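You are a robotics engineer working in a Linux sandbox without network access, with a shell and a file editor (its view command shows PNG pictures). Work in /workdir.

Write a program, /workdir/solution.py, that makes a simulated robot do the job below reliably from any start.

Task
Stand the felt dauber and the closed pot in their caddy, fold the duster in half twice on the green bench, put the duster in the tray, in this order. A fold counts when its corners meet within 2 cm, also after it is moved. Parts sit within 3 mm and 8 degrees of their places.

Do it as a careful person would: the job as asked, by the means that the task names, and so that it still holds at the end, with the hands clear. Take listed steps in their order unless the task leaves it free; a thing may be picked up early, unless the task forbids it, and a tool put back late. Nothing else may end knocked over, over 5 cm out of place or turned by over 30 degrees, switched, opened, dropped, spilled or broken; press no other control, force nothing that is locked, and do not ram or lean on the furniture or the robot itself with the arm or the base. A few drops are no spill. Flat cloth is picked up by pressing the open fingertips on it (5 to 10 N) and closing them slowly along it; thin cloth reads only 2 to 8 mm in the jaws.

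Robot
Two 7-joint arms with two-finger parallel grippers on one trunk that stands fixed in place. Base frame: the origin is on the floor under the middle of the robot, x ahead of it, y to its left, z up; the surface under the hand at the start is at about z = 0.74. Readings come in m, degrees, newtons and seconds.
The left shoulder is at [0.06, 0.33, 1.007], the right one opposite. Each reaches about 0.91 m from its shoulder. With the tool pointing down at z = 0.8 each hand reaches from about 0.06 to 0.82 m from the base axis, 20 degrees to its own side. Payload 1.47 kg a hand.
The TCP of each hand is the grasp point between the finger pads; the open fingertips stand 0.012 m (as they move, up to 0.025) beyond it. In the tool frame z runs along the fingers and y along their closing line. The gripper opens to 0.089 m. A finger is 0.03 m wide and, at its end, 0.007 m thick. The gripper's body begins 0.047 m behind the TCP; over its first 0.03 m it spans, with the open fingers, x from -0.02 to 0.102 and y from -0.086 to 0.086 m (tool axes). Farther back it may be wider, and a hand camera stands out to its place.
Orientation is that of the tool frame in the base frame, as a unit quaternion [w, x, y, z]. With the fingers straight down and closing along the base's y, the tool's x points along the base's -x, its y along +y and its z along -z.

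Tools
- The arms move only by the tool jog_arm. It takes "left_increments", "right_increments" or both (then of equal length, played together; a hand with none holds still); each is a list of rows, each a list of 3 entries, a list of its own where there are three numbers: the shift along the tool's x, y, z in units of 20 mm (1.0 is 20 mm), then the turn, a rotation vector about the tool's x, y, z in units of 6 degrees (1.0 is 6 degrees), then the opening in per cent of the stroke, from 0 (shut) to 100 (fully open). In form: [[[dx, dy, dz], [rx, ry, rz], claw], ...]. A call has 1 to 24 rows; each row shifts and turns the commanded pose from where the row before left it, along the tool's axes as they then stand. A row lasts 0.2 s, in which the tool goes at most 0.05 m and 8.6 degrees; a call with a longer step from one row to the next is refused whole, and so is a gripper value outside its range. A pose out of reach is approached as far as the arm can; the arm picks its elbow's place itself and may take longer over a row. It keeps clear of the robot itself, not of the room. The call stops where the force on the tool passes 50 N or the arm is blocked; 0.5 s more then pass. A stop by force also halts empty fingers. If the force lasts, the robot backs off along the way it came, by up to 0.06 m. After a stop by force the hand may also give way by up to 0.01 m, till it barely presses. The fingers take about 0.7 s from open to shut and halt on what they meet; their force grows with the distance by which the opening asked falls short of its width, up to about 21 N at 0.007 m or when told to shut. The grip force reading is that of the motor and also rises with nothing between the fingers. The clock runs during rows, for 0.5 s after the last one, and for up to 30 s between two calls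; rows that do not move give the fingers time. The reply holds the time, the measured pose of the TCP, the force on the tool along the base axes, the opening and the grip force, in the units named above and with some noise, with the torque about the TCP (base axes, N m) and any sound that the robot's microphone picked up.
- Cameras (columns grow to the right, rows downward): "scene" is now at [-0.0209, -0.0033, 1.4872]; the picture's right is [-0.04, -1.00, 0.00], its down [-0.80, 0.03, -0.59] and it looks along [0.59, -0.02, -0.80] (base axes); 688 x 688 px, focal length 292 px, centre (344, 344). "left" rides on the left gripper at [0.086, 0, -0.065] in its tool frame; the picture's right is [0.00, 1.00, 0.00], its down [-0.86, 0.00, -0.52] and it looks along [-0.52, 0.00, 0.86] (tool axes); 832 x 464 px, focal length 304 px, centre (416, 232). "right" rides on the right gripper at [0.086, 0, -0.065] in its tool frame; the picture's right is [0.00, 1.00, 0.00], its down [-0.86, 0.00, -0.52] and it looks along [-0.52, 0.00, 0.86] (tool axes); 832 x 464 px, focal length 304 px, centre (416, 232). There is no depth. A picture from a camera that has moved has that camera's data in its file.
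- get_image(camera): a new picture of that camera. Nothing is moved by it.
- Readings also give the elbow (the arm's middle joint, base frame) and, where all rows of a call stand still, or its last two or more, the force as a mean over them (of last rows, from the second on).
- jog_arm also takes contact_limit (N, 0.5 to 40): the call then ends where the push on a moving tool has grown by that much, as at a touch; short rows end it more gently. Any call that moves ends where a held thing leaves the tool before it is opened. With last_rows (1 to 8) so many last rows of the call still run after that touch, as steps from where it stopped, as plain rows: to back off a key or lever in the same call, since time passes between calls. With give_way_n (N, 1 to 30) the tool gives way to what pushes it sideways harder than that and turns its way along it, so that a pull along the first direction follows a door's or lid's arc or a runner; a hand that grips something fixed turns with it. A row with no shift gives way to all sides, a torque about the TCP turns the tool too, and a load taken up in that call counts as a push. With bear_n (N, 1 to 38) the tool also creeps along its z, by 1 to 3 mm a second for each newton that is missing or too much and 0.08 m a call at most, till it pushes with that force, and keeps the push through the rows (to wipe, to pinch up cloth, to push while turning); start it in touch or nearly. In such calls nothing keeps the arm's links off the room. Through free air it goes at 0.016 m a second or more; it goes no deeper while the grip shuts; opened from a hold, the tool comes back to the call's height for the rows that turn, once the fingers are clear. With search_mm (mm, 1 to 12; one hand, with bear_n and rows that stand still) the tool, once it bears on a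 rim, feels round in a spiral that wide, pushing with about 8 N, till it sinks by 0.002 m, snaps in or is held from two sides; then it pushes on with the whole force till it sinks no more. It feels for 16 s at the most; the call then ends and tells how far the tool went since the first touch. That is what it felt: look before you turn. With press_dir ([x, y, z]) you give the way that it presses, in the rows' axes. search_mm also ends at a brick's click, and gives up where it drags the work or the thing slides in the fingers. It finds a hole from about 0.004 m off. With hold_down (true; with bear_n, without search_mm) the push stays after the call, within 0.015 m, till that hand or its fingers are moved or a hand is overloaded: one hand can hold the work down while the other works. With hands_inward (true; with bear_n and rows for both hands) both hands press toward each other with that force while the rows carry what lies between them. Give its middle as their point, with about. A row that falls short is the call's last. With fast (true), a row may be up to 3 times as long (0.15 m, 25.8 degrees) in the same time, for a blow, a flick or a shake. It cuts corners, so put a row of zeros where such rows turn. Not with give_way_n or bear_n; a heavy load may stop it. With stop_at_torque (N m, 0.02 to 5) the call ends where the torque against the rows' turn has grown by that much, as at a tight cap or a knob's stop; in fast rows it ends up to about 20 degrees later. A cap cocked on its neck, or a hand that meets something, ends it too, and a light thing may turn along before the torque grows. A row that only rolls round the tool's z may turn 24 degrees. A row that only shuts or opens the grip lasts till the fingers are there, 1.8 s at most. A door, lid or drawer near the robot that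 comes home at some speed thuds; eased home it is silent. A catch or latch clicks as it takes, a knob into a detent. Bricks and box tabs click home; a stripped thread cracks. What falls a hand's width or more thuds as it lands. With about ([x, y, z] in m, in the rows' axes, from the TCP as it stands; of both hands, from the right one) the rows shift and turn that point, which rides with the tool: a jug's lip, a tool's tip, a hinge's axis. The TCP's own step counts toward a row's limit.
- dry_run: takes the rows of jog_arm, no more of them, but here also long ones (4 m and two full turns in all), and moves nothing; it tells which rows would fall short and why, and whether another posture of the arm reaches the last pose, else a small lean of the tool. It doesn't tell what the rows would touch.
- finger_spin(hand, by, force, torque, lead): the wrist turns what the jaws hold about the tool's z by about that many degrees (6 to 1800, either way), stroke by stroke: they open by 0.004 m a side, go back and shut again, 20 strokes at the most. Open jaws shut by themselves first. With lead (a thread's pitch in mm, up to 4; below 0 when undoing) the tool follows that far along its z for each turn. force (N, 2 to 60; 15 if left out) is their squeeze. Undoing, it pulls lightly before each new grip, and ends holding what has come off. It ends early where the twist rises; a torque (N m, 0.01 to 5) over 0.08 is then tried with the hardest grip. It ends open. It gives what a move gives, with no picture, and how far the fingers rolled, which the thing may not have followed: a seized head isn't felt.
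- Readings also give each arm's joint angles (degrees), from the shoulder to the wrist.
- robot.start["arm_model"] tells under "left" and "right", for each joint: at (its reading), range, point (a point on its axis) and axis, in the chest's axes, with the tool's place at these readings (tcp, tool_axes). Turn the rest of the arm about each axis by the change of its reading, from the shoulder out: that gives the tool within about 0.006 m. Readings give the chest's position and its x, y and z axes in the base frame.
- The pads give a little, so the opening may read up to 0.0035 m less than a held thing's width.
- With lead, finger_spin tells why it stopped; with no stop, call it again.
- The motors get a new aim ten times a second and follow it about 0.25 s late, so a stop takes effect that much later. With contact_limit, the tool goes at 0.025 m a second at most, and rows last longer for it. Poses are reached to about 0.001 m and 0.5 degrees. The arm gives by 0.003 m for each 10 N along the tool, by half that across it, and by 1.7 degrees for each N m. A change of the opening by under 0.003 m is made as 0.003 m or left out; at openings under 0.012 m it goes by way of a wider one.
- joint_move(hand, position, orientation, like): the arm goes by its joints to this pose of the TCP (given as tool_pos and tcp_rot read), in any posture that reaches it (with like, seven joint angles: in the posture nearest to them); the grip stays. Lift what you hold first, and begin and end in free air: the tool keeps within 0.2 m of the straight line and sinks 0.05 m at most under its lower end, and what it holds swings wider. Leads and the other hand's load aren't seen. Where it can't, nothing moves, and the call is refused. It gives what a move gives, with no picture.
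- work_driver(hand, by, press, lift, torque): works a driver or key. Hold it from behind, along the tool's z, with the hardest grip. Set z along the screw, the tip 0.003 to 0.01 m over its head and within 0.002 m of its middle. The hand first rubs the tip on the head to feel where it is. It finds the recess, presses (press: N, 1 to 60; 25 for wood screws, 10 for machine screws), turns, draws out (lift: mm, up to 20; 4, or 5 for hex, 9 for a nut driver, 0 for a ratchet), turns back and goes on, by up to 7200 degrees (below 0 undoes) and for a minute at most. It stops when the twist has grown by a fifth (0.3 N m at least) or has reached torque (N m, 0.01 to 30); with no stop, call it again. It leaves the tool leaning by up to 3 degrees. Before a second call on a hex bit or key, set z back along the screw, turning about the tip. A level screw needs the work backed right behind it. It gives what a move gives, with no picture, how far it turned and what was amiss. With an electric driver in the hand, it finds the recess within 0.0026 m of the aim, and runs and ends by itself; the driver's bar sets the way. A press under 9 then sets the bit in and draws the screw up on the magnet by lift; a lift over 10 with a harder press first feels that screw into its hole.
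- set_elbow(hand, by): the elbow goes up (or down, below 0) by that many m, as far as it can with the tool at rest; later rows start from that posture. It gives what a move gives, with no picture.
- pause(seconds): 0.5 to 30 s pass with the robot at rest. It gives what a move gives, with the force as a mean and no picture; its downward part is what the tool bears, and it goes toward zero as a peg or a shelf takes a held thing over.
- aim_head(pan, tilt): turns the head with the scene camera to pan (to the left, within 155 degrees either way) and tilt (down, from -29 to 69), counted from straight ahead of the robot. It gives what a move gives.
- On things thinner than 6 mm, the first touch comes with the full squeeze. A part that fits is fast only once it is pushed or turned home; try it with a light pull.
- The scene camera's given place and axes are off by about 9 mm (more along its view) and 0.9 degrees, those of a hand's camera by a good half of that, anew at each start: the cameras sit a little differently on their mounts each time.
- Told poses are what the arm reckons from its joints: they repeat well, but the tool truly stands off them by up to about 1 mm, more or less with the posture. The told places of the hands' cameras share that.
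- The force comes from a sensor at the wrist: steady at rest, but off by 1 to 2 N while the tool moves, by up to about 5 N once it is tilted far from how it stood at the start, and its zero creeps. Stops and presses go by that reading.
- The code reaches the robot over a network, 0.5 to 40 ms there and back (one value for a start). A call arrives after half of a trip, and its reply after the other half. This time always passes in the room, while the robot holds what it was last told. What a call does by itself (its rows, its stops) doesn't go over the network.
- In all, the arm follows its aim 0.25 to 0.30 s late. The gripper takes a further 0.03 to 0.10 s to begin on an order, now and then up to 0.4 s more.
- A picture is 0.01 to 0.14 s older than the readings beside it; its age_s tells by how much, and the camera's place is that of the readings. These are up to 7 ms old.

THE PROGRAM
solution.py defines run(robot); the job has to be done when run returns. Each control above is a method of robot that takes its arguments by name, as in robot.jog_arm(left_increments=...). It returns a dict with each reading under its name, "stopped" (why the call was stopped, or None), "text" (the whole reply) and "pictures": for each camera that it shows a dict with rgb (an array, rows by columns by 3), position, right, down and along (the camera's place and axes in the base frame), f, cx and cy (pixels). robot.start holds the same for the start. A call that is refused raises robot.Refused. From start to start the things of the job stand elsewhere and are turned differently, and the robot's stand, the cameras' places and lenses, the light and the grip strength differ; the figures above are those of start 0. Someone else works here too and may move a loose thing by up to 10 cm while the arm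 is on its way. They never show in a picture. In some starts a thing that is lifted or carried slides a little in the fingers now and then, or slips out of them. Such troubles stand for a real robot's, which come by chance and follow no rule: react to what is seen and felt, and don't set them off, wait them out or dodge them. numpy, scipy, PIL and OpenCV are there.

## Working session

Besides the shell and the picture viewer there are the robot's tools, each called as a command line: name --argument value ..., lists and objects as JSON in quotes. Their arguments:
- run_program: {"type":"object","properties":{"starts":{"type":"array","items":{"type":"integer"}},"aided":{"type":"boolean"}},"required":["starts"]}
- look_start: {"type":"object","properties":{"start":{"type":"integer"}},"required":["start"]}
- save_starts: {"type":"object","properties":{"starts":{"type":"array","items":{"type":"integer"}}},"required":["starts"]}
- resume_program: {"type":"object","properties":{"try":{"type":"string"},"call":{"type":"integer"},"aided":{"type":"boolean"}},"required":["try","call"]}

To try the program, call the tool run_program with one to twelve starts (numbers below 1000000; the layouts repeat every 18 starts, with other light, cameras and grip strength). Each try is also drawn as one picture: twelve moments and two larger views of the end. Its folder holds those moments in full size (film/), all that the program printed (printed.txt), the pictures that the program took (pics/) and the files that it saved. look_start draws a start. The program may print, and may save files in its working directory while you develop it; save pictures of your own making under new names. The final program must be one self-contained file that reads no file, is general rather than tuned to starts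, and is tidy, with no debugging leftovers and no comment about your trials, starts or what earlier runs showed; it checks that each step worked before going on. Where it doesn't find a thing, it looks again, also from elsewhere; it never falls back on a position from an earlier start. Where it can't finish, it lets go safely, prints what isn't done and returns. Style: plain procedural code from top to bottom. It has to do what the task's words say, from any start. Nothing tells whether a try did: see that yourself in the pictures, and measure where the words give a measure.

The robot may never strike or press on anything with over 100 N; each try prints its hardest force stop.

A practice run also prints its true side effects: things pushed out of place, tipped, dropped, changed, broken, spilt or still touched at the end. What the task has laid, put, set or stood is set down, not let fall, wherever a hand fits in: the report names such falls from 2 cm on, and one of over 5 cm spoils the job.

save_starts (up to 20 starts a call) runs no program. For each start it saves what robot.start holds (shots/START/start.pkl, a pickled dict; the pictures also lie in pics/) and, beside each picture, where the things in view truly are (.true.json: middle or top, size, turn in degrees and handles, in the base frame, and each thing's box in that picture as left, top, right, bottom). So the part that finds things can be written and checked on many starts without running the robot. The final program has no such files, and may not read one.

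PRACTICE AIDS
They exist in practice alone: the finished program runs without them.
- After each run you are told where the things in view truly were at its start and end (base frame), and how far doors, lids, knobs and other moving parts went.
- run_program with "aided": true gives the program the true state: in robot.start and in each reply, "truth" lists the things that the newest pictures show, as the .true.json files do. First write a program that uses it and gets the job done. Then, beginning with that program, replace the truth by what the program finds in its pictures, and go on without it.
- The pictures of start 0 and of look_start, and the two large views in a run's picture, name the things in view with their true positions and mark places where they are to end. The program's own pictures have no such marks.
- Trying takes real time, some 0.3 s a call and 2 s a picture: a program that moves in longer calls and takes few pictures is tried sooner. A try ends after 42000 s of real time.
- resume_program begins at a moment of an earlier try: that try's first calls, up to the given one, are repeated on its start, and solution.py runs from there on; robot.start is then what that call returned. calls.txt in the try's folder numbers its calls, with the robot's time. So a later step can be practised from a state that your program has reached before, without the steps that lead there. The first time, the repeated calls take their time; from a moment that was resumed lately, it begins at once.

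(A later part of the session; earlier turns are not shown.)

run_program --starts '[318,319,320,321,322,323,324,325,326,327,330,331]'

```text
start 318: the program ran to its end; ended at 854 s after 429 calls; force stops 0; side effects: none; picture: runs/184_start318/film.png
truly, at the start (base frame, m): caddy middle [0.362, -0.191, 0.748], turned -90.0 degrees; turned pot middle [0.374, -0.062, 0.759], turned 154.0 degrees; turned lid middle [0.27, -0.208, 0.756], turned 119.0 degrees; felt dauber middle [0.294, -0.285, 0.767], turned 69.0 degrees; duster middle [0.426, 0.143, 0.76], its own corners [[0.452, 0.2, 0.741], [0.522, 0.138, 0.761], [0.326, 0.075, 0.741], [0.396, 0.222, 0.741]], 27% lying open; green bench top [0.54, -0.32, 0.74], turned 180.0 degrees; tray top [0.554, -0.215, 0.745], turned -93.0 degrees; maple pillar middle [0.312, -0.373, 0.822], turned -90.0 degrees; maple pillar middle [0.312, -0.421, 0.822], turned -90.0 degrees; maple pillar middle [0.312, -0.469, 0.822], turned -90.0 degrees; vane wheel middle [0.478, -0.43, 0.763], turned -90.0 degrees; maple pillar middle [0.312, -0.517, 0.822], turned -90.0 degrees; red candle middle [0.258, -0.373, 0.78], turned -90.0 degrees; tray middle [0.554, -0.215, 0.755], turned -93.0 degrees; pillar rack middle [0.285, -0.445, 0.752], turned -90.0 degrees; pyramid base middle [0.445, -0.64, 0.755], turned -90.0 degrees
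truly, at the end (base frame, m): caddy middle [0.362, -0.191, 0.748], turned -90.0 degrees; turned pot middle [0.362, -0.162, 0.763], turned 154.0 degrees; turned lid middle [0.362, -0.162, 0.79], turned 120.0 degrees; felt dauber middle [0.363, -0.234, 0.771], turned 69.0 degrees; duster middle [0.567, -0.226, 0.748], its own corners [[0.523, -0.132, 0.748], [0.527, -0.129, 0.746], [0.52, -0.137, 0.752], [0.517, -0.131, 0.749]], 25% lying open; green bench top [0.54, -0.32, 0.74], turned 180.0 degrees; tray top [0.554, -0.215, 0.745], turned -93.0 degrees; maple pillar middle [0.312, -0.517, 0.822], turned -90.0 degrees; maple pillar middle [0.312, -0.469, 0.822], turned -90.0 degrees; maple pillar middle [0.312, -0.421, 0.822], turned -90.0 degrees; red tape gun middle [0.404, 0.45, 0.769], turned 0.0 degrees; pyramid base middle [0.445, -0.64, 0.755], turned -90.0 degrees; postal carton right wall middle [0.38, 0.62, 0.744], turned to 2.0 degrees (shut 90.0, open 0.0); postal carton back wall middle [0.38, 0.65, 0.751], turned to 178.0 degrees (shut 90.0, open 0.0); maple pillar middle [0.312, -0.373, 0.822], turned -90.0 degrees; turned tree middle [0.258, -0.596, 0.783], turned -90.0 degrees
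truly, parts that move: postal carton right wall turns from 90 (shut) to 0 (open) degrees: 2 at the start, 2 to 2 on the way, 2 at the end; postal carton back wall turns from 90 (shut) to 0 (open) degrees: 178 at the start, 178 to 178 on the way, 178 at the end; postal carton back top flap turns from 90 (shut) to 0 (open) degrees: 0 at the start, 0 to 0 on the way, 0 at the end; postal carton right bottom flap turns from 90 (shut) to 0 (open) degrees: -0 at the start, -0 to -0 on the way, -0 at the end; postal carton back bottom flap turns from 90 (shut) to 0 (open) degrees: 0 at the start, 0 to 0 on the way, 0 at the end; postal carton left wall turns from 90 (shut) to 0 (open) degrees: 2 at the start, 2 to 2 on the way, 2 at the end; postal carton left top flap turns from 90 (shut) to 0 (open) degrees: 0 at the start, 0 to 0 on the way, 0 at the end; postal carton front bottom flap turns from 90 (shut) to 0 (open) degrees: 0 at the start, 0 to 0 on the way, 0 at the end
Done.

start 319: the program ran to its end; ended at 3664 s after 1915 calls; force stops 0; side effects: none; picture: runs/184_start319/film.png
truly, at the start (base frame, m): caddy middle [0.362, -0.253, 0.748], turned -96.0 degrees; turned pot middle [0.344, -0.102, 0.759], turned 115.0 degrees; turned lid middle [0.254, -0.158, 0.756], turned -43.0 degrees; felt dauber middle [0.276, -0.242, 0.767], turned -179.0 degrees; duster middle [0.339, 0.118, 0.756], its own corners [[0.386, 0.134, 0.741], [0.436, 0.073, 0.763], [0.235, 0.087, 0.741], [0.288, 0.209, 0.741]], 29% lying open; green bench top [0.54, -0.32, 0.74], turned -180.0 degrees; tray top [0.554, -0.174, 0.745], turned -108.0 degrees; maple pillar middle [0.312, -0.373, 0.822], turned -90.0 degrees; maple pillar middle [0.312,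 -0.421, 0.822], turned -90.0 degrees; vane wheel middle [0.478, -0.43, 0.763], turned -90.0 degrees; maple pillar middle [0.312, -0.469, 0.822], turned -90.0 degrees; red candle middle [0.258, -0.373, 0.78], turned -90.0 degrees; pillar rack middle [0.285, -0.445, 0.752], turned -90.0 degrees; tray middle [0.554, -0.174, 0.755], turned -108.0 degrees; pyramid base middle [0.445, -0.64, 0.755], turned -90.0 degrees; red tape gun middle [0.404, 0.45, 0.769], turned 0.0 degrees
truly, at the end (base frame, m): caddy middle [0.363, -0.254, 0.748], turned -96.0 degrees; turned pot middle [0.366, -0.226, 0.763], turned 85.0 degrees; turned lid middle [0.366, -0.226, 0.79], turned -42.0 degrees; felt dauber middle [0.359, -0.297, 0.771], turned -180.0 degrees; duster middle [0.549, -0.194, 0.748], its own corners [[0.505, -0.1, 0.749], [0.506, -0.099, 0.753], [0.502, -0.102, 0.755], [0.521, -0.111, 0.769]], 26% lying open; green bench top [0.54, -0.32, 0.74], turned -180.0 degrees; tray top [0.554, -0.174, 0.745], turned -108.0 degrees; maple pillar middle [0.312, -0.517, 0.822], turned -90.0 degrees; maple pillar middle [0.312, -0.469, 0.822], turned -90.0 degrees; maple pillar middle [0.312, -0.421, 0.822], turned -90.0 degrees; red tape gun middle [0.404, 0.45, 0.769], turned 0.0 degrees; pyramid base middle [0.445, -0.64, 0.755], turned -90.0 degrees; postal carton right wall middle [0.38, 0.62, 0.744], turned to 2.0 degrees (shut 90.0, open 0.0); maple pillar middle [0.312, -0.373, 0.822], turned -90.0 degrees; postal carton back wall middle [0.38, 0.65, 0.751], turned to 178.0 degrees (shut 90.0, open 0.0); turned tree middle [0.258, -0.596, 0.783], turned -90.0 degrees
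truly, parts that move: postal carton right wall turns from 90 (shut) to 0 (open) degrees: 2 at the start, 2 to 2 on the way, 2 at the end; postal carton right top flap turns from 90 (shut) to 0 (open) degrees: -0 at the start, -0 to -0 on the way, -0 at the end; postal carton back wall turns from 90 (shut) to 0 (open) degrees: 178 at the start, 178 to 178 on the way, 178 at the end; postal carton back top flap turns from 90 (shut) to 0 (open) degrees: 0 at the start, 0 to 0 on the way, 0 at the end; postal carton right bottom flap turns from 90 (shut) to 0 (open) degrees: -0 at the start, -0 to -0 on the way, -0 at the end; postal carton back bottom flap turns from 90 (shut) to 0 (open) degrees: 0 at the start, 0 to 0 on the way, 0 at the end; postal carton left wall turns from 90 (shut) to 0 (open) degrees: 2 at the start, 2 to 2 on the way, 2 at the end; postal carton left top flap turns from 90 (shut) to 0 (open) degrees: 0 at the start, 0 to 0 on the way, 0 at the end
Not done: the duster is not seen to lie in the tray with its corners together.

start 320: the program ran to its end; ended at 3407 s after 1777 calls; force stops 4, the hardest at 78 N; side effects: py pillar0 tipped; py pillar1 tipped; py pillar1 was pushed out of place; py pillar0 was pushed out of place; picture: runs/184_start320/film.png
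truly, at the start (base frame, m): caddy middle [0.379, -0.198, 0.748], turned -100.0 degrees; turned pot middle [0.334, -0.01, 0.759], turned 93.0 degrees; turned lid middle [0.229, -0.037, 0.756], turned -78.0 degrees; felt dauber middle [0.291, -0.254, 0.767], turned 161.0 degrees; duster middle [0.383, 0.165, 0.756], its own corners [[0.423, 0.178, 0.741], [0.479, 0.126, 0.767], [0.268, 0.14, 0.741], [0.371, 0.252, 0.741]], 28% lying open; green bench top [0.54, -0.27, 0.74], turned 180.0 degrees; tray top [0.576, -0.152, 0.745], turned -98.0 degrees; maple pillar middle [0.312, -0.323, 0.822], turned -90.0 degrees; maple pillar middle [0.312, -0.371, 0.822], turned -90.0 degrees; maple pillar middle [0.312, -0.419, 0.822], turned -90.0 degrees; red candle middle [0.258, -0.323, 0.78], turned -90.0 degrees; tray middle [0.576, -0.152, 0.755], turned -98.0 degrees; vane wheel middle [0.478, -0.38, 0.763], turned -90.0 degrees; red candle middle [0.258, -0.371, 0.78], turned -90.0 degrees; maple pillar middle [0.312, -0.467, 0.822], turned -90.0 degrees; pillar rack middle [0.285, -0.395, 0.752], turned -90.0 degrees
truly, at the end (base frame, m): caddy middle [0.376, -0.183, 0.748], turned -97.0 degrees; turned pot middle [0.379, -0.154, 0.763], turned 99.0 degrees; turned lid middle [0.379, -0.154, 0.79], turned -75.0 degrees; felt dauber middle [0.37, -0.225, 0.771], turned 163.0 degrees; duster middle [0.587, 0.168, 0.742], its own corners [[0.735, 0.33, 0.741], [0.748, 0.023, 0.741], [0.44, 0.01, 0.754], [0.444, 0.299, 0.758]], 96% lying open; green bench top [0.54, -0.27, 0.74], turned 180.0 degrees; tray top [0.578, -0.151, 0.745], turned -98.0 degrees; maple pillar middle [0.286, -0.46, 0.822], turned -78.0 degrees; red tape gun middle [0.404, 0.5, 0.769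], turned 0.0 degrees; maple pillar middle [0.276, -0.431, 0.823], turned -96.0 degrees; pyramid base middle [0.445, -0.59, 0.755], turned -90.0 degrees; fan shaft middle [0.258, -0.734, 0.825], turned -90.0 degrees; turned tree middle [0.258, -0.546, 0.783], turned -90.0 degrees; turned tree middle [0.258, -0.593, 0.783], turned -90.0 degrees; turned tree middle [0.258, -0.64, 0.783], turned -90.0 degrees; postal carton back wall middle [0.38, 0.7, 0.751], turned to 178.0 degrees (shut 90.0, open 0.0)
truly, parts that move: postal carton back wall turns from 90 (shut) to 0 (open) degrees: 178 at the start, 178 to 178 on the way, 178 at the end; postal carton back top flap turns from 90 (shut) to 0 (open) degrees: 0 at the start, 0 to 0 on the way, 0 at the end; postal carton back bottom flap turns from 90 (shut) to 0 (open) degrees: 0 at the start, 0 to 0 on the way, 0 at the end; postal carton left wall turns from 90 (shut) to 0 (open) degrees: 2 at the start, 2 to 2 on the way, 2 at the end; postal carton left top flap turns from 90 (shut) to 0 (open) degrees: 0 at the start, 0 to 0 on the way, 0 at the end; postal carton front bottom flap turns from 90 (shut) to 0 (open) degrees: 0 at the start, 0 to 0 on the way, 0 at the end
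Not done: the duster is not folded and not in the tray.

start 321: the program ran to its end; ended at 3329 s after 1587 calls; force stops 0; side effects: none; picture: runs/184_start321/film.png
truly, at the start (base frame, m): caddy middle [0.438, -0.146, 0.748], turned -92.0 degrees; turned pot middle [0.386, 0.039, 0.759], turned -133.0 degrees; turned lid middle [0.35, -0.149, 0.756], turned -88.0 degrees; felt dauber middle [0.357, -0.258, 0.767], turned -164.0 degrees; duster middle [0.46, 0.248, 0.757], its own corners [[0.49, 0.302, 0.741], [0.559, 0.223, 0.763], [0.369, 0.167, 0.741], [0.426, 0.317, 0.741]], 28% lying open; green bench top [0.64, -0.27, 0.74], turned 180.0 degrees; tray top [0.633, -0.104, 0.745], turned -96.0 degrees; maple pillar middle [0.412, -0.323, 0.822], turned -90.0 degrees; maple pillar middle [0.412, -0.371, 0.822], turned -90.0 degrees; red candle middle [0.358, -0.323, 0.78], turned -90.0 degrees; maple pillar middle [0.412, -0.419, 0.822], turned -90.0 degrees; red candle middle [0.358, -0.371, 0.78], turned -90.0 degrees; maple pillar middle [0.412, -0.467, 0.822], turned -90.0 degrees; red candle middle [0.358, -0.419, 0.78], turned -90.0 degrees; pillar rack middle [0.385, -0.395, 0.752], turned -90.0 degrees; red tape gun middle [0.504, 0.5, 0.769], turned 0.0 degrees
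truly, at the end (base frame, m): caddy middle [0.439, -0.147, 0.748], turned -93.0 degrees; turned pot middle [0.441, -0.119, 0.763], turned -133.0 degrees; turned lid middle [0.441, -0.119, 0.79], turned -88.0 degrees; felt dauber middle [0.437, -0.19, 0.771], turned -168.0 degrees; duster middle [0.595, 0.195, 0.75], its own corners [[0.621, 0.025, 0.763], [0.519, 0.165, 0.747], [0.67, 0.298, 0.749], [0.475, 0.193, 0.741]], 38% lying open; green bench top [0.64, -0.27, 0.74], turned 180.0 degrees; tray top [0.633, -0.104, 0.745], turned -96.0 degrees; maple pillar middle [0.412, -0.467, 0.822], turned -90.0 degrees; fan shaft middle [0.358, -0.734, 0.825], turned -90.0 degrees; maple pillar middle [0.412, -0.419, 0.822], turned -90.0 degrees; turned tree middle [0.358, -0.546, 0.783], turned -90.0 degrees; turned tree middle [0.358, -0.593, 0.783], turned -90.0 degrees; turned tree middle [0.358, -0.64, 0.783], turned -90.0 degrees; red candle middle [0.358, -0.467, 0.78], turned -90.0 degrees; maple pillar middle [0.412, -0.371, 0.822], turned -90.0 degrees; turned tree middle [0.358, -0.687, 0.783], turned -90.0 degrees
truly, parts that move: postal carton right wall turns from 90 (shut) to 0 (open) degrees: 2 at the start, 2 to 2 on the way, 2 at the end; postal carton back bottom flap turns from 90 (shut) to 0 (open) degrees: 0 at the start, 0 to 0 on the way, 0 at the end; postal carton back wall turns from 90 (shut) to 0 (open) degrees: 178 at the start, 178 to 178 on the way, 178 at the end; postal carton back top flap turns from 90 (shut) to 0 (open) degrees: 0 at the start, 0 to 0 on the way, 0 at the end; postal carton front bottom flap turns from 90 (shut) to 0 (open) degrees: 0 at the start, 0 to 0 on the way, 0 at the end; postal carton left bottom flap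 turns from 90 (shut) to 0 (open) degrees: 0 at the start, 0 to 0 on the way, 0 at the end; postal carton left wall turns from 90 (shut) to 0 (open) degrees: 2 at the start, 2 to 2 on the way, 2 at the end
Not done: the duster is not folded and not in the tray.

start 322: the program ran to its end; ended at 3066 s after 1509 calls; force stops 0; side effects: none; picture: runs/184_start322/film.png
truly, at the start (base frame, m): caddy middle [0.443, -0.146, 0.748], turned -100.0 degrees; turned pot middle [0.346, -0.168, 0.759], turned 165.0 degrees; turned lid middle [0.419, -0.015, 0.756], turned 44.0 degrees; felt dauber middle [0.394, -0.253, 0.767], turned -131.0 degrees; duster middle [0.442, 0.207, 0.754], its own corners [[0.511, 0.195, 0.742], [0.531, 0.154, 0.761], [0.318, 0.185, 0.741], [0.442, 0.3, 0.741]], 30% lying open; green bench top [0.64, -0.27, 0.74], turned 180.0 degrees; tray top [0.642, -0.118, 0.745], turned -76.0 degrees; maple pillar middle [0.412, -0.323, 0.822], turned -90.0 degrees; maple pillar middle [0.412, -0.371, 0.822], turned -90.0 degrees; red candle middle [0.358, -0.323, 0.78], turned -90.0 degrees; maple pillar middle [0.412, -0.419, 0.822], turned -90.0 degrees; red candle middle [0.358, -0.371, 0.78], turned -90.0 degrees; maple pillar middle [0.412, -0.467, 0.822], turned -90.0 degrees; red candle middle [0.358, -0.419, 0.78], turned -90.0 degrees; pillar rack middle [0.385, -0.395, 0.752], turned -90.0 degrees; tray middle [0.642, -0.118, 0.755], turned -76.0 degrees
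truly, at the end (base frame, m): caddy middle [0.444, -0.146, 0.748], turned -100.0 degrees; turned pot middle [0.448, -0.117, 0.763], turned 166.0 degrees; turned lid middle [0.448, -0.117, 0.79], turned 45.0 degrees; felt dauber middle [0.437, -0.188, 0.771], turned -132.0 degrees; duster middle [0.649, -0.145, 0.75], its own corners [[0.566, -0.084, 0.746], [0.566, -0.1, 0.748], [0.56, -0.093, 0.746], [0.566, -0.08, 0.746]], 25% lying open; green bench top [0.64, -0.27, 0.74], turned 180.0 degrees; tray top [0.646, -0.123, 0.745], turned -76.0 degrees; maple pillar middle [0.412, -0.467, 0.822], turned -90.0 degrees; fan shaft middle [0.358, -0.734, 0.825], turned -90.0 degrees; maple pillar middle [0.412, -0.419, 0.822], turned -90.0 degrees; turned tree middle [0.358, -0.546, 0.783], turned -90.0 degrees; turned tree middle [0.358, -0.593, 0.783], turned -90.0 degrees; turned tree middle [0.358, -0.64, 0.783], turned -90.0 degrees; red candle middle [0.358, -0.467, 0.78], turned -90.0 degrees; maple pillar middle [0.412, -0.371, 0.822], turned -90.0 degrees; turned tree middle [0.358, -0.687, 0.783], turned -90.0 degrees
truly, parts that move: postal carton right bottom flap turns from 90 (shut) to 0 (open) degrees: -0 at the start, -0 to -0 on the way, -0 at the end; postal carton back bottom flap turns from 90 (shut) to 0 (open) degrees: 0 at the start, 0 to 0 on the way, 0 at the end; postal carton back wall turns from 90 (shut) to 0 (open) degrees: 178 at the start, 178 to 178 on the way, 178 at the end; postal carton back top flap turns from 90 (shut) to 0 (open) degrees: 0 at the start, 0 to 0 on the way, 0 at the end; postal carton front bottom flap turns from 90 (shut) to 0 (open) degrees: 0 at the start, 0 to 0 on the way, 0 at the end; postal carton left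 bottom flap turns from 90 (shut) to 0 (open) degrees: 0 at the start, 0 to 0 on the way, 0 at the end
Not done: the duster is not seen to lie in the tray with its corners together.

start 323: the program ran to its end; ended at 1862 s after 967 calls; force stops 0; side effects: none; picture: runs/184_start323/film.png
truly, at the start (base frame, m): caddy middle [0.446, -0.237, 0.748], turned -93.0 degrees; turned pot middle [0.414, -0.117, 0.759], turned -85.0 degrees; turned lid middle [0.338, -0.058, 0.756], turned 94.0 degrees; felt dauber middle [0.444, -0.362, 0.767], turned -46.0 degrees; duster middle [0.421, 0.124, 0.755], its own corners [[0.469, 0.142, 0.741], [0.524, 0.085, 0.765], [0.32, 0.093, 0.742], [0.384, 0.209, 0.741]], 28% lying open; green bench top [0.64, -0.37, 0.74], turned -180.0 degrees; tray top [0.646, -0.224, 0.745], turned -66.0 degrees; fan shaft middle [0.358, -0.834, 0.825], turned -90.0 degrees; maple pillar middle [0.412, -0.567, 0.822], turned -90.0 degrees; turned tree middle [0.358, -0.646, 0.783], turned -90.0 degrees; turned tree middle [0.358, -0.693, 0.783], turned -90.0 degrees; turned tree middle [0.358, -0.74, 0.783], turned -90.0 degrees; maple pillar middle [0.412, -0.519, 0.822], turned -90.0 degrees; red candle middle [0.358, -0.567, 0.78], turned -90.0 degrees; turned tree middle [0.358, -0.787, 0.783], turned -90.0 degrees; tree rack middle [0.358, -0.74, 0.765], turned -90.0 degrees
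truly, at the end (base frame, m): caddy middle [0.446, -0.238, 0.748], turned -93.0 degrees; turned pot middle [0.448, -0.21, 0.763], turned -84.0 degrees; turned lid middle [0.448, -0.21, 0.79], turned 95.0 degrees; felt dauber middle [0.444, -0.281, 0.771], turned -48.0 degrees; duster middle [0.667, -0.231, 0.749], its own corners [[0.583, -0.167, 0.748], [0.587, -0.165, 0.747], [0.59, -0.171, 0.75], [0.582, -0.17, 0.75]], 25% lying open; green bench top [0.64, -0.37, 0.74], turned -180.0 degrees; tray top [0.648, -0.227, 0.745], turned -66.0 degrees; maple pillar middle [0.412, -0.567, 0.822], turned -90.0 degrees; maple pillar middle [0.412, -0.519, 0.822], turned -90.0 degrees; maple pillar middle [0.412, -0.471, 0.822], turned -90.0 degrees; maple pillar middle [0.412, -0.423, 0.822], turned -90.0 degrees; red candle middle [0.358, -0.567, 0.78], turned -90.0 degrees; red candle middle [0.358, -0.519, 0.78], turned -90.0 degrees; turned tree middle [0.358, -0.646, 0.783], turned -90.0 degrees; red candle middle [0.358, -0.471, 0.78], turned -90.0 degrees; postal carton back bottom flap middle [0.391, 0.6, 0.751], turned to 0.0 degrees (shut 90.0, open 0.0)
truly, parts that move: postal carton back bottom flap turns from 90 (shut) to 0 (open) degrees: 0 at the start, 0 to 0 on the way, 0 at the end; postal carton right bottom flap turns from 90 (shut) to 0 (open) degrees: -0 at the start, -0 to -0 on the way, -0 at the end; postal carton back wall turns from 90 (shut) to 0 (open) degrees: 178 at the start, 178 to 178 on the way, 178 at the end; postal carton right wall turns from 90 (shut) to 0 (open) degrees: 2 at the start, 2 to 2 on the way, 2 at the end; postal carton back top flap turns from 90 (shut) to 0 (open) degrees: 0 at the start, 0 to 0 on the way, 0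 at the end; postal carton front bottom flap turns from 90 (shut) to 0 (open) degrees: 0 at the start, 0 to 0 on the way, 0 at the end; postal carton left bottom flap turns from 90 (shut) to 0 (open) degrees: 0 at the start, 0 to 0 on the way, 0 at the end; postal carton left wall turns from 90 (shut) to 0 (open) degrees: 2 at the start, 2 to 2 on the way, 2 at the end
Done.

start 324: the program ran to its end; ended at 556 s after 307 calls; force stops 0; side effects: none; picture: runs/184_start324/film.png
truly, at the start (base frame, m): caddy middle [0.496, -0.263, 0.748], turned -86.0 degrees; turned pot middle [0.501, -0.103, 0.759], turned -87.0 degrees; turned lid middle [0.41, -0.083, 0.756], turned -51.0 degrees; felt dauber middle [0.403, -0.231, 0.767], turned -127.0 degrees; duster middle [0.547, 0.089, 0.759], its own corners [[0.579, 0.126, 0.743], [0.646, 0.093, 0.761], [0.447, 0.03, 0.741], [0.511, 0.157, 0.744]], 25% lying open; green bench top [0.69, -0.37, 0.74], turned 180.0 degrees; tray top [0.69, -0.236, 0.745], turned -115.0 degrees; maple pillar middle [0.462, -0.423, 0.822], turned -90.0 degrees; maple pillar middle [0.462, -0.471, 0.822], turned -90.0 degrees; red candle middle [0.408, -0.423, 0.78], turned -90.0 degrees; red candle middle [0.408, -0.471, 0.78], turned -90.0 degrees; maple pillar middle [0.462, -0.519, 0.822], turned -90.0 degrees; red tape gun middle [0.554, 0.4, 0.769], turned 0.0 degrees; red candle middle [0.408, -0.519, 0.78], turned -90.0 degrees; pillar rack middle [0.435, -0.495, 0.752], turned -90.0 degrees; maple pillar middle [0.462, -0.567, 0.822], turned -90.0 degrees
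truly, at the end (base frame, m): caddy middle [0.497, -0.263, 0.748], turned -86.0 degrees; turned pot middle [0.496, -0.235, 0.763], turned -87.0 degrees; turned lid middle [0.496, -0.235, 0.79], turned -52.0 degrees; felt dauber middle [0.5, -0.305, 0.771], turned -127.0 degrees; duster middle [0.691, -0.261, 0.749], its own corners [[0.673, -0.167, 0.75], [0.678, -0.156, 0.746], [0.675, -0.157, 0.748], [0.668, -0.16, 0.748]], 25% lying open; green bench top [0.69, -0.37, 0.74], turned 180.0 degrees; tray top [0.69, -0.237, 0.745], turned -115.0 degrees; maple pillar middle [0.462, -0.567, 0.822], turned -90.0 degrees; maple pillar middle [0.462, -0.519, 0.822], turned -90.0 degrees; maple pillar middle [0.462, -0.471, 0.822], turned -90.0 degrees; maple pillar middle [0.462, -0.423, 0.822], turned -90.0 degrees; red candle middle [0.408, -0.567, 0.78], turned -90.0 degrees; red candle middle [0.408, -0.519, 0.78], turned -90.0 degrees; turned tree middle [0.408, -0.646, 0.783], turned -90.0 degrees; red candle middle [0.408, -0.471, 0.78], turned -90.0 degrees; turned tree middle [0.408, -0.693, 0.783], turned -90.0 degrees
truly, parts that move: postal carton right bottom flap turns from 90 (shut) to 0 (open) degrees: -0 at the start, -0 to -0 on the way, -0 at the end; postal carton back bottom flap turns from 90 (shut) to 0 (open) degrees: 0 at the start, 0 to 0 on the way, 0 at the end; postal carton right wall turns from 90 (shut) to 0 (open) degrees: 2 at the start, 2 to 2 on the way, 2 at the end; postal carton back wall turns from 90 (shut) to 0 (open) degrees: 178 at the start, 178 to 178 on the way, 178 at the end; postal carton back top flap turns from 90 (shut) to 0 (open) degrees: 0 at the start, 0 to 0 on the way, 0 at the end; postal carton front bottom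 flap turns from 90 (shut) to 0 (open) degrees: 0 at the start, 0 to 0 on the way, 0 at the end; postal carton left bottom flap turns from 90 (shut) to 0 (open) degrees: 0 at the start, 0 to 0 on the way, 0 at the end; postal carton left wall turns from 90 (shut) to 0 (open) degrees: 2 at the start, 2 to 2 on the way, 2 at the end
Done.

start 325: the program ran to its end; ended at 441 s after 260 calls; force stops 0; side effects: none; picture: runs/184_start325/film.png
truly, at the start (base frame, m): caddy middle [0.397, -0.249, 0.748], turned -96.0 degrees; turned pot middle [0.304, -0.087, 0.759], turned -106.0 degrees; turned lid middle [0.295, -0.236, 0.756], turned -151.0 degrees; felt dauber middle [0.398, -0.358, 0.767], turned 32.0 degrees; duster middle [0.403, 0.031, 0.756], its own corners [[0.436, 0.053, 0.741], [0.491, -0.007, 0.764], [0.294, -0.011, 0.741], [0.383, 0.107, 0.741]], 26% lying open; green bench top [0.59, -0.37, 0.74], turned -180.0 degrees; tray top [0.581, -0.246, 0.745], turned -82.0 degrees; maple pillar middle [0.362, -0.423, 0.822], turned -90.0 degrees; maple pillar middle [0.362, -0.471, 0.822], turned -90.0 degrees; maple pillar middle [0.362, -0.519, 0.822], turned -90.0 degrees; maple pillar middle [0.362, -0.567, 0.822], turned -90.0 degrees; vane wheel middle [0.528, -0.48, 0.763], turned -90.0 degrees; red candle middle [0.308, -0.423, 0.78], turned -90.0 degrees; red candle middle [0.308, -0.471, 0.78], turned -90.0 degrees; pillar rack middle [0.335, -0.495, 0.752], turned -90.0 degrees; tray middle [0.581, -0.246, 0.755], turned -82.0 degrees
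truly, at the end (base frame, m): caddy middle [0.397, -0.249, 0.748], turned -96.0 degrees; turned pot middle [0.4, -0.221, 0.763], turned -136.0 degrees; turned lid middle [0.4, -0.221, 0.79], turned -150.0 degrees; felt dauber middle [0.392, -0.292, 0.771], turned 33.0 degrees; duster middle [0.593, -0.263, 0.748], its own corners [[0.53, -0.194, 0.751], [0.52, -0.18, 0.748], [0.52, -0.19, 0.751], [0.517, -0.195, 0.752]], 26% lying open; green bench top [0.59, -0.37, 0.74], turned -180.0 degrees; tray top [0.581, -0.246, 0.745], turned -82.0 degrees; maple pillar middle [0.362, -0.567, 0.822], turned -90.0 degrees; maple pillar middle [0.362, -0.519, 0.822], turned -90.0 degrees; maple pillar middle [0.362, -0.471, 0.822], turned -90.0 degrees; maple pillar middle [0.362, -0.423, 0.822], turned -90.0 degrees; red candle middle [0.308, -0.567, 0.78], turned -90.0 degrees; red candle middle [0.308, -0.519, 0.78], turned -90.0 degrees; postal carton back wall middle [0.43, 0.6, 0.751], turned to 178.0 degrees (shut 90.0, open 0.0); turned tree middle [0.308, -0.646, 0.783], turned -90.0 degrees; red candle middle [0.308, -0.471, 0.78], turned -90.0 degrees
truly, parts that move: postal carton back wall turns from 90 (shut) to 0 (open) degrees: 178 at the start, 178 to 178 on the way, 178 at the end; postal carton back bottom flap turns from 90 (shut) to 0 (open) degrees: 0 at the start, 0 to 0 on the way, 0 at the end; postal carton back top flap turns from 90 (shut) to 0 (open) degrees: 0 at the start, 0 to 0 on the way, 0 at the end; postal carton front bottom flap turns from 90 (shut) to 0 (open) degrees: 0 at the start, 0 to 0 on the way, 0 at the end; postal carton left wall turns from 90 (shut) to 0 (open) degrees: 2 at the start, 2 to 2 on the way, 2 at the end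; postal carton left bottom flap turns from 90 (shut) to 0 (open) degrees: 0 at the start, 0 to 0 on the way, 0 at the end; postal carton left top flap turns from 90 (shut) to 0 (open) degrees: 0 at the start, 0 to 0 on the way, 0 at the end
Done.

start 326: the program ran to its end; ended at 533 s after 295 calls; force stops 0; side effects: none; picture: runs/184_start326/film.png
truly, at the start (base frame, m): caddy middle [0.46, -0.245, 0.748], turned -75.0 degrees; turned pot middle [0.45, -0.071, 0.759], turned 76.0 degrees; turned lid middle [0.348, -0.209, 0.756], turned -109.0 degrees; felt dauber middle [0.335, -0.069, 0.767], turned -178.0 degrees; duster middle [0.507, 0.125, 0.756], its own corners [[0.525, 0.175, 0.741], [0.609, 0.163, 0.755], [0.42, 0.036, 0.741], [0.459, 0.19, 0.741]], 27% lying open; green bench top [0.64, -0.32, 0.74], turned 180.0 degrees; tray top [0.649, -0.207, 0.745], turned -81.0 degrees; maple pillar middle [0.412, -0.373, 0.822], turned -90.0 degrees; maple pillar middle [0.412, -0.421, 0.822], turned -90.0 degrees; maple pillar middle [0.412, -0.469, 0.822], turned -90.0 degrees; vane wheel middle [0.578, -0.43, 0.763], turned -90.0 degrees; maple pillar middle [0.412, -0.517, 0.822], turned -90.0 degrees; red candle middle [0.358, -0.373, 0.78], turned -90.0 degrees; red candle middle [0.358, -0.421, 0.78], turned -90.0 degrees; tray middle [0.649, -0.207, 0.755], turned -81.0 degrees; pillar rack middle [0.385, -0.445, 0.752], turned -90.0 degrees
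truly, at the end (base frame, m): caddy middle [0.461, -0.245, 0.748], turned -75.0 degrees; turned pot middle [0.455, -0.218, 0.763], turned 77.0 degrees; turned lid middle [0.455, -0.218, 0.79], turned -109.0 degrees; felt dauber middle [0.473, -0.286, 0.771], turned -179.0 degrees; duster middle [0.66, -0.217, 0.748], its own corners [[0.594, -0.143, 0.752], [0.595, -0.132, 0.746], [0.592, -0.133, 0.749], [0.586, -0.141, 0.751]], 26% lying open; green bench top [0.64, -0.32, 0.74], turned 180.0 degrees; tray top [0.649, -0.207, 0.745], turned -81.0 degrees; maple pillar middle [0.412, -0.517, 0.822], turned -90.0 degrees; maple pillar middle [0.412, -0.469, 0.822], turned -90.0 degrees; maple pillar middle [0.412, -0.421, 0.822], turned -90.0 degrees; turned tree middle [0.358, -0.596, 0.783], turned -90.0 degrees; red candle middle [0.358, -0.517, 0.78], turned -90.0 degrees; turned tree middle [0.358, -0.643, 0.783], turned -90.0 degrees; red candle middle [0.358, -0.469, 0.78], turned -90.0 degrees; maple pillar middle [0.412, -0.373, 0.822], turned -90.0 degrees; fan shaft middle [0.358, -0.784, 0.825], turned -90.0 degrees
truly, parts that move: postal carton back bottom flap turns from 90 (shut) to 0 (open) degrees: 0 at the start, 0 to 0 on the way, 0 at the end; postal carton right wall turns from 90 (shut) to 0 (open) degrees: 2 at the start, 2 to 2 on the way, 2 at the end; postal carton back wall turns from 90 (shut) to 0 (open) degrees: 178 at the start, 178 to 178 on the way, 178 at the end; postal carton back top flap turns from 90 (shut) to 0 (open) degrees: 0 at the start, 0 to 0 on the way, 0 at the end; postal carton front bottom flap turns from 90 (shut) to 0 (open) degrees: 0 at the start, 0 to 0 on the way, 0 at the end; postal carton left bottom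 flap turns from 90 (shut) to 0 (open) degrees: 0 at the start, 0 to 0 on the way, 0 at the end; postal carton left wall turns from 90 (shut) to 0 (open) degrees: 2 at the start, 2 to 2 on the way, 2 at the end; postal carton left top flap turns from 90 (shut) to 0 (open) degrees: 0 at the start, 0 to 0 on the way, 0 at the end
Done.

start 327: the program ran to its end; ended at 103 s after 89 calls; force stops 0; side effects: none; picture: runs/184_start327/film.png
truly, at the start (base frame, m): caddy middle [0.4, -0.1, 0.748], turned -90.0 degrees; turned pot middle [0.301, -0.05, 0.759], turned 38.0 degrees; turned lid middle [0.372, 0.063, 0.756], turned -110.0 degrees; felt dauber middle [0.384, -0.203, 0.767], turned 22.0 degrees; duster middle [0.463, 0.233, 0.756], its own corners [[0.508, 0.251, 0.741], [0.549, 0.168, 0.761], [0.335, 0.225, 0.741], [0.469, 0.322, 0.741]], 29% lying open; green bench top [0.59, -0.22, 0.74], turned 180.0 degrees; tray top [0.589, -0.086, 0.745], turned -80.0 degrees; maple pillar middle [0.362, -0.273, 0.822], turned -90.0 degrees; maple pillar middle [0.362, -0.321, 0.822], turned -90.0 degrees; maple pillar middle [0.362, -0.369, 0.822], turned -90.0 degrees; red candle middle [0.308, -0.273, 0.78], turned -90.0 degrees; maple pillar middle [0.362, -0.417, 0.822], turned -90.0 degrees; red candle middle [0.308, -0.321, 0.78], turned -90.0 degrees; red candle middle [0.308, -0.369, 0.78], turned -90.0 degrees; vane wheel middle [0.528, -0.33, 0.763], turned -90.0 degrees; pillar rack middle [0.335, -0.345, 0.752], turned -90.0 degrees
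truly, at the end (base frame, m): caddy middle [0.4, -0.1, 0.748], turned -90.0 degrees; turned pot middle [0.301, -0.05, 0.759], turned 38.0 degrees; turned lid middle [0.372, 0.063, 0.756], turned -110.0 degrees; felt dauber middle [0.397, -0.161, 0.763], turned -4.0 degrees; duster middle [0.463, 0.233, 0.756], its own corners [[0.508, 0.251, 0.741], [0.549, 0.168, 0.761], [0.335, 0.225, 0.741], [0.469, 0.322, 0.741]], 29% lying open; green bench top [0.59, -0.22, 0.74], turned 180.0 degrees; tray top [0.589, -0.086, 0.745], turned -80.0 degrees; fan shaft middle [0.308, -0.684, 0.825], turned -90.0 degrees; maple pillar middle [0.362, -0.417, 0.822], turned -90.0 degrees; red tape gun middle [0.454, 0.55, 0.769], turned 0.0 degrees; turned tree middle [0.308, -0.543, 0.783], turned -90.0 degrees; turned tree middle [0.308, -0.59, 0.783], turned -90.0 degrees; turned tree middle [0.308, -0.496, 0.783], turned -90.0 degrees; turned tree middle [0.308, -0.637, 0.783], turned -90.0 degrees; maple pillar middle [0.362, -0.369, 0.822], turned -90.0 degrees; pyramid base middle [0.495, -0.54, 0.755], turned -90.0 degrees
truly, parts that move: postal carton back wall turns from 90 (shut) to 0 (open) degrees: 178 at the start, 178 to 178 on the way, 178 at the end; postal carton back bottom flap turns from 90 (shut) to 0 (open) degrees: 0 at the start, 0 to 0 on the way, 0 at the end; postal carton back top flap turns from 90 (shut) to 0 (open) degrees: 0 at the start, 0 to 0 on the way, 0 at the end
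Not done: the dauber is not in its place, and the steps after that are left.

start 330: the program ran to its end; ended at 3027 s after 1524 calls; force stops 0; side effects: none; picture: runs/184_start330/film.png
truly, at the start (base frame, m): caddy middle [0.502, -0.127, 0.748], turned -113.0 degrees; turned pot middle [0.394, -0.167, 0.759], turned 98.0 degrees; turned lid middle [0.402, -0.294, 0.756], turned -164.0 degrees; felt dauber middle [0.409, -0.109, 0.767], turned 7.0 degrees; duster middle [0.532, 0.132, 0.764], its own corners [[0.552, 0.165, 0.74], [0.623, 0.13, 0.757], [0.443, 0.057, 0.742], [0.479, 0.193, 0.741]], 25% lying open; green bench top [0.69, -0.32, 0.74], turned 180.0 degrees; tray top [0.704, -0.176, 0.745], turned -94.0 degrees; maple pillar middle [0.462, -0.373, 0.822], turned -90.0 degrees; maple pillar middle [0.462, -0.421, 0.822], turned -90.0 degrees; maple pillar middle [0.462, -0.469, 0.822], turned -90.0 degrees; red candle middle [0.408, -0.373, 0.78], turned -90.0 degrees; red candle middle [0.408, -0.421, 0.78], turned -90.0 degrees; maple pillar middle [0.462, -0.517, 0.822], turned -90.0 degrees; red candle middle [0.408, -0.469, 0.78], turned -90.0 degrees; pillar rack middle [0.435, -0.445, 0.752], turned -90.0 degrees; red candle middle [0.408, -0.517, 0.78], turned -90.0 degrees
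truly, at the end (base frame, m): caddy middle [0.501, -0.126, 0.748], turned -112.0 degrees; turned pot middle [0.512, -0.1, 0.763], turned 99.0 degrees; turned lid middle [0.512, -0.1, 0.79], turned -164.0 degrees; felt dauber middle [0.485, -0.166, 0.771], turned 8.0 degrees; duster middle [0.718, -0.176, 0.749], its own corners [[0.668, -0.09, 0.755], [0.683, -0.08, 0.748], [0.68, -0.079, 0.748], [0.68, -0.147, 0.748]], 26% lying open; green bench top [0.69, -0.32, 0.74], turned 180.0 degrees; tray top [0.704, -0.176, 0.745], turned -94.0 degrees; maple pillar middle [0.462, -0.517, 0.822], turned -90.0 degrees; maple pillar middle [0.462, -0.469, 0.822], turned -90.0 degrees; maple pillar middle [0.462, -0.421, 0.822], turned -90.0 degrees; turned tree middle [0.408, -0.596, 0.783], turned -90.0 degrees; red candle middle [0.408, -0.517, 0.78], turned -90.0 degrees; turned tree middle [0.408, -0.643, 0.783], turned -90.0 degrees; red candle middle [0.408, -0.469, 0.78], turned -90.0 degrees; fan shaft middle [0.408, -0.784, 0.825], turned -90.0 degrees; maple pillar middle [0.462, -0.373, 0.822], turned -90.0 degrees
truly, parts that move: postal carton right bottom flap turns from 90 (shut) to 0 (open) degrees: -0 at the start, -0 to -0 on the way, -0 at the end; postal carton back bottom flap turns from 90 (shut) to 0 (open) degrees: 0 at the start, 0 to 0 on the way, 0 at the end; postal carton right wall turns from 90 (shut) to 0 (open) degrees: 2 at the start, 2 to 2 on the way, 2 at the end; postal carton back wall turns from 90 (shut) to 0 (open) degrees: 178 at the start, 178 to 178 on the way, 178 at the end; postal carton back top flap turns from 90 (shut) to 0 (open) degrees: 0 at the start, 0 to 0 on the way, 0 at the end; postal carton front bottom flap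 turns from 90 (shut) to 0 (open) degrees: 0 at the start, 0 to 0 on the way, 0 at the end; postal carton left bottom flap turns from 90 (shut) to 0 (open) degrees: 0 at the start, 0 to 0 on the way, 0 at the end; postal carton left wall turns from 90 (shut) to 0 (open) degrees: 2 at the start, 2 to 2 on the way, 2 at the end
Not done: the duster is not seen to lie in the tray with its corners together.

start 331: the program ran to its end; ended at 3091 s after 1534 calls; force stops 0; side effects: none; picture: runs/184_start331/film.png
truly, at the start (base frame, m): caddy middle [0.339, -0.058, 0.748], turned 94.0 degrees; turned pot middle [0.253, -0.005, 0.759], turned 162.0 degrees; turned lid middle [0.343, -0.228, 0.756], turned 124.0 degrees; felt dauber middle [0.246, -0.236, 0.767], turned 8.0 degrees; duster middle [0.428, 0.191, 0.76], its own corners [[0.462, 0.236, 0.741], [0.516, 0.152, 0.756], [0.332, 0.146, 0.741], [0.406, 0.27, 0.742]], 26% lying open; green bench top [0.54, -0.27, 0.74], turned 180.0 degrees; tray top [0.563, -0.161, 0.745], turned -93.0 degrees; maple pillar middle [0.312, -0.323, 0.822], turned -90.0 degrees; maple pillar middle [0.312, -0.371, 0.822], turned -90.0 degrees; maple pillar middle [0.312, -0.419, 0.822], turned -90.0 degrees; red candle middle [0.258, -0.323, 0.78], turned -90.0 degrees; maple pillar middle [0.312, -0.467, 0.822], turned -90.0 degrees; red candle middle [0.258, -0.371, 0.78], turned -90.0 degrees; vane wheel middle [0.478, -0.38, 0.763], turned -90.0 degrees; red candle middle [0.258, -0.419, 0.78], turned -90.0 degrees; pillar rack middle [0.285, -0.395, 0.752], turned -90.0 degrees
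truly, at the end (base frame, m): caddy middle [0.339, -0.057, 0.748], turned 94.0 degrees; turned pot middle [0.342, -0.084, 0.763], turned 168.0 degrees; turned lid middle [0.342, -0.084, 0.79], turned 124.0 degrees; felt dauber middle [0.335, -0.014, 0.771], turned 10.0 degrees; duster middle [0.572, -0.179, 0.749], its own corners [[0.519, -0.091, 0.746], [0.523, -0.098, 0.767], [0.517, -0.09, 0.751], [0.518, -0.089, 0.747]], 25% lying open; green bench top [0.54, -0.27, 0.74], turned 180.0 degrees; tray top [0.563, -0.161, 0.745], turned -93.0 degrees; maple pillar middle [0.312, -0.467, 0.822], turned -90.0 degrees; red tape gun middle [0.404, 0.5, 0.769], turned 0.0 degrees; maple pillar middle [0.312, -0.419, 0.822], turned -90.0 degrees; pyramid base middle [0.445, -0.59, 0.755], turned -90.0 degrees; fan shaft middle [0.258, -0.734, 0.825], turned -90.0 degrees; turned tree middle [0.258, -0.546, 0.783], turned -90.0 degrees; maple pillar middle [0.312, -0.371, 0.822], turned -90.0 degrees; turned tree middle [0.258, -0.593, 0.783], turned -90.0 degrees; turned tree middle [0.258, -0.64, 0.783], turned -90.0 degrees
truly, parts that move: postal carton right wall turns from 90 (shut) to 0 (open) degrees: 2 at the start, 2 to 2 on the way, 2 at the end; postal carton back wall turns from 90 (shut) to 0 (open) degrees: 178 at the start, 178 to 178 on the way, 178 at the end; postal carton back top flap turns from 90 (shut) to 0 (open) degrees: 0 at the start, 0 to 0 on the way, 0 at the end; postal carton right bottom flap turns from 90 (shut) to 0 (open) degrees: -0 at the start, -0 to -0 on the way, -0 at the end; postal carton back bottom flap turns from 90 (shut) to 0 (open) degrees: 0 at the start, 0 to 0 on the way, 0 at the end; postal carton left wall turns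 from 90 (shut) to 0 (open) degrees: 2 at the start, 2 to 2 on the way, 2 at the end; postal carton left top flap turns from 90 (shut) to 0 (open) degrees: 0 at the start, 0 to 0 on the way, 0 at the end
Not done: the duster is not seen to lie in the tray with its corners together.
```

```bash
cd /workdir; cp solution.py dev/solution_184.py; cp -r src src_bak17; cd dev; python3 uv.py 184 120 '319:0:45' '320:0:45' '321:0:45'
```

```text
(no output)
```

View /workdir/dev/v.jpg

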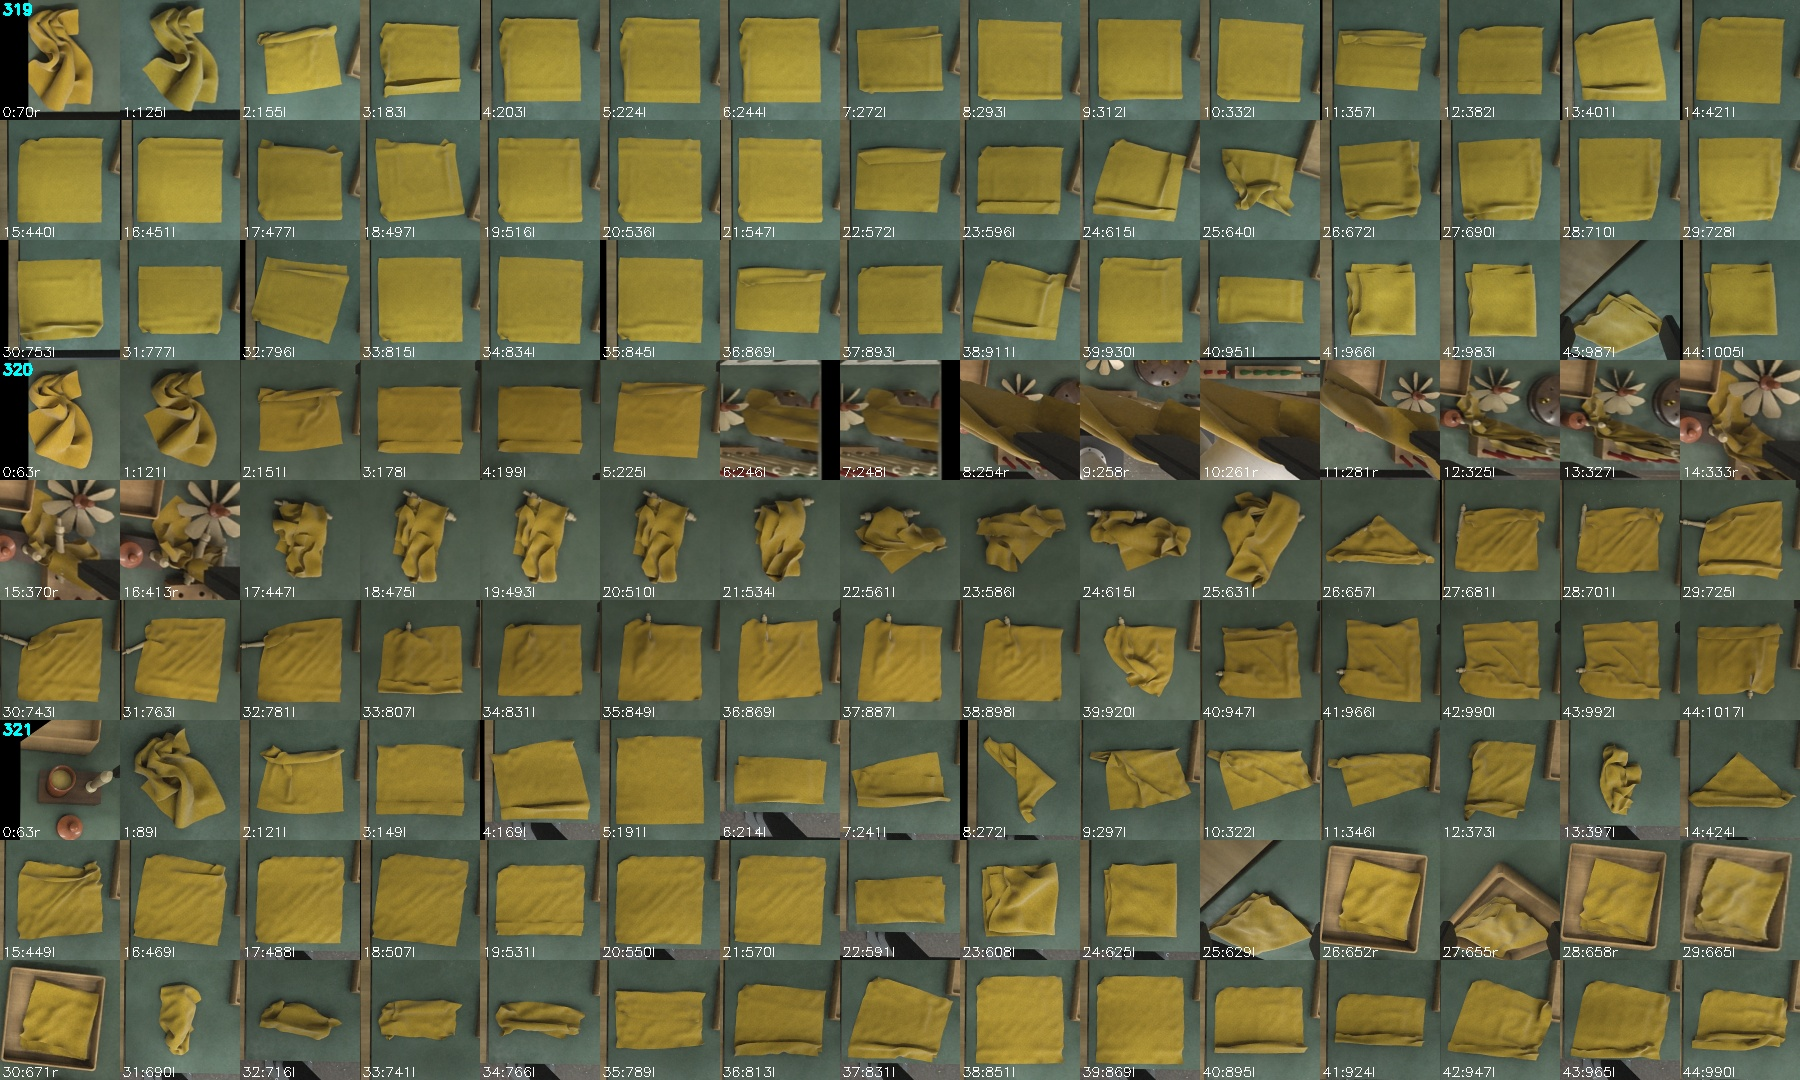

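```bash
cd /workdir/dev; python3 uv.py 184 120 '322:0:30' '330:0:30' '331:3:33' '323:0:30' '318:2:17'
```

```text
(no output)
```

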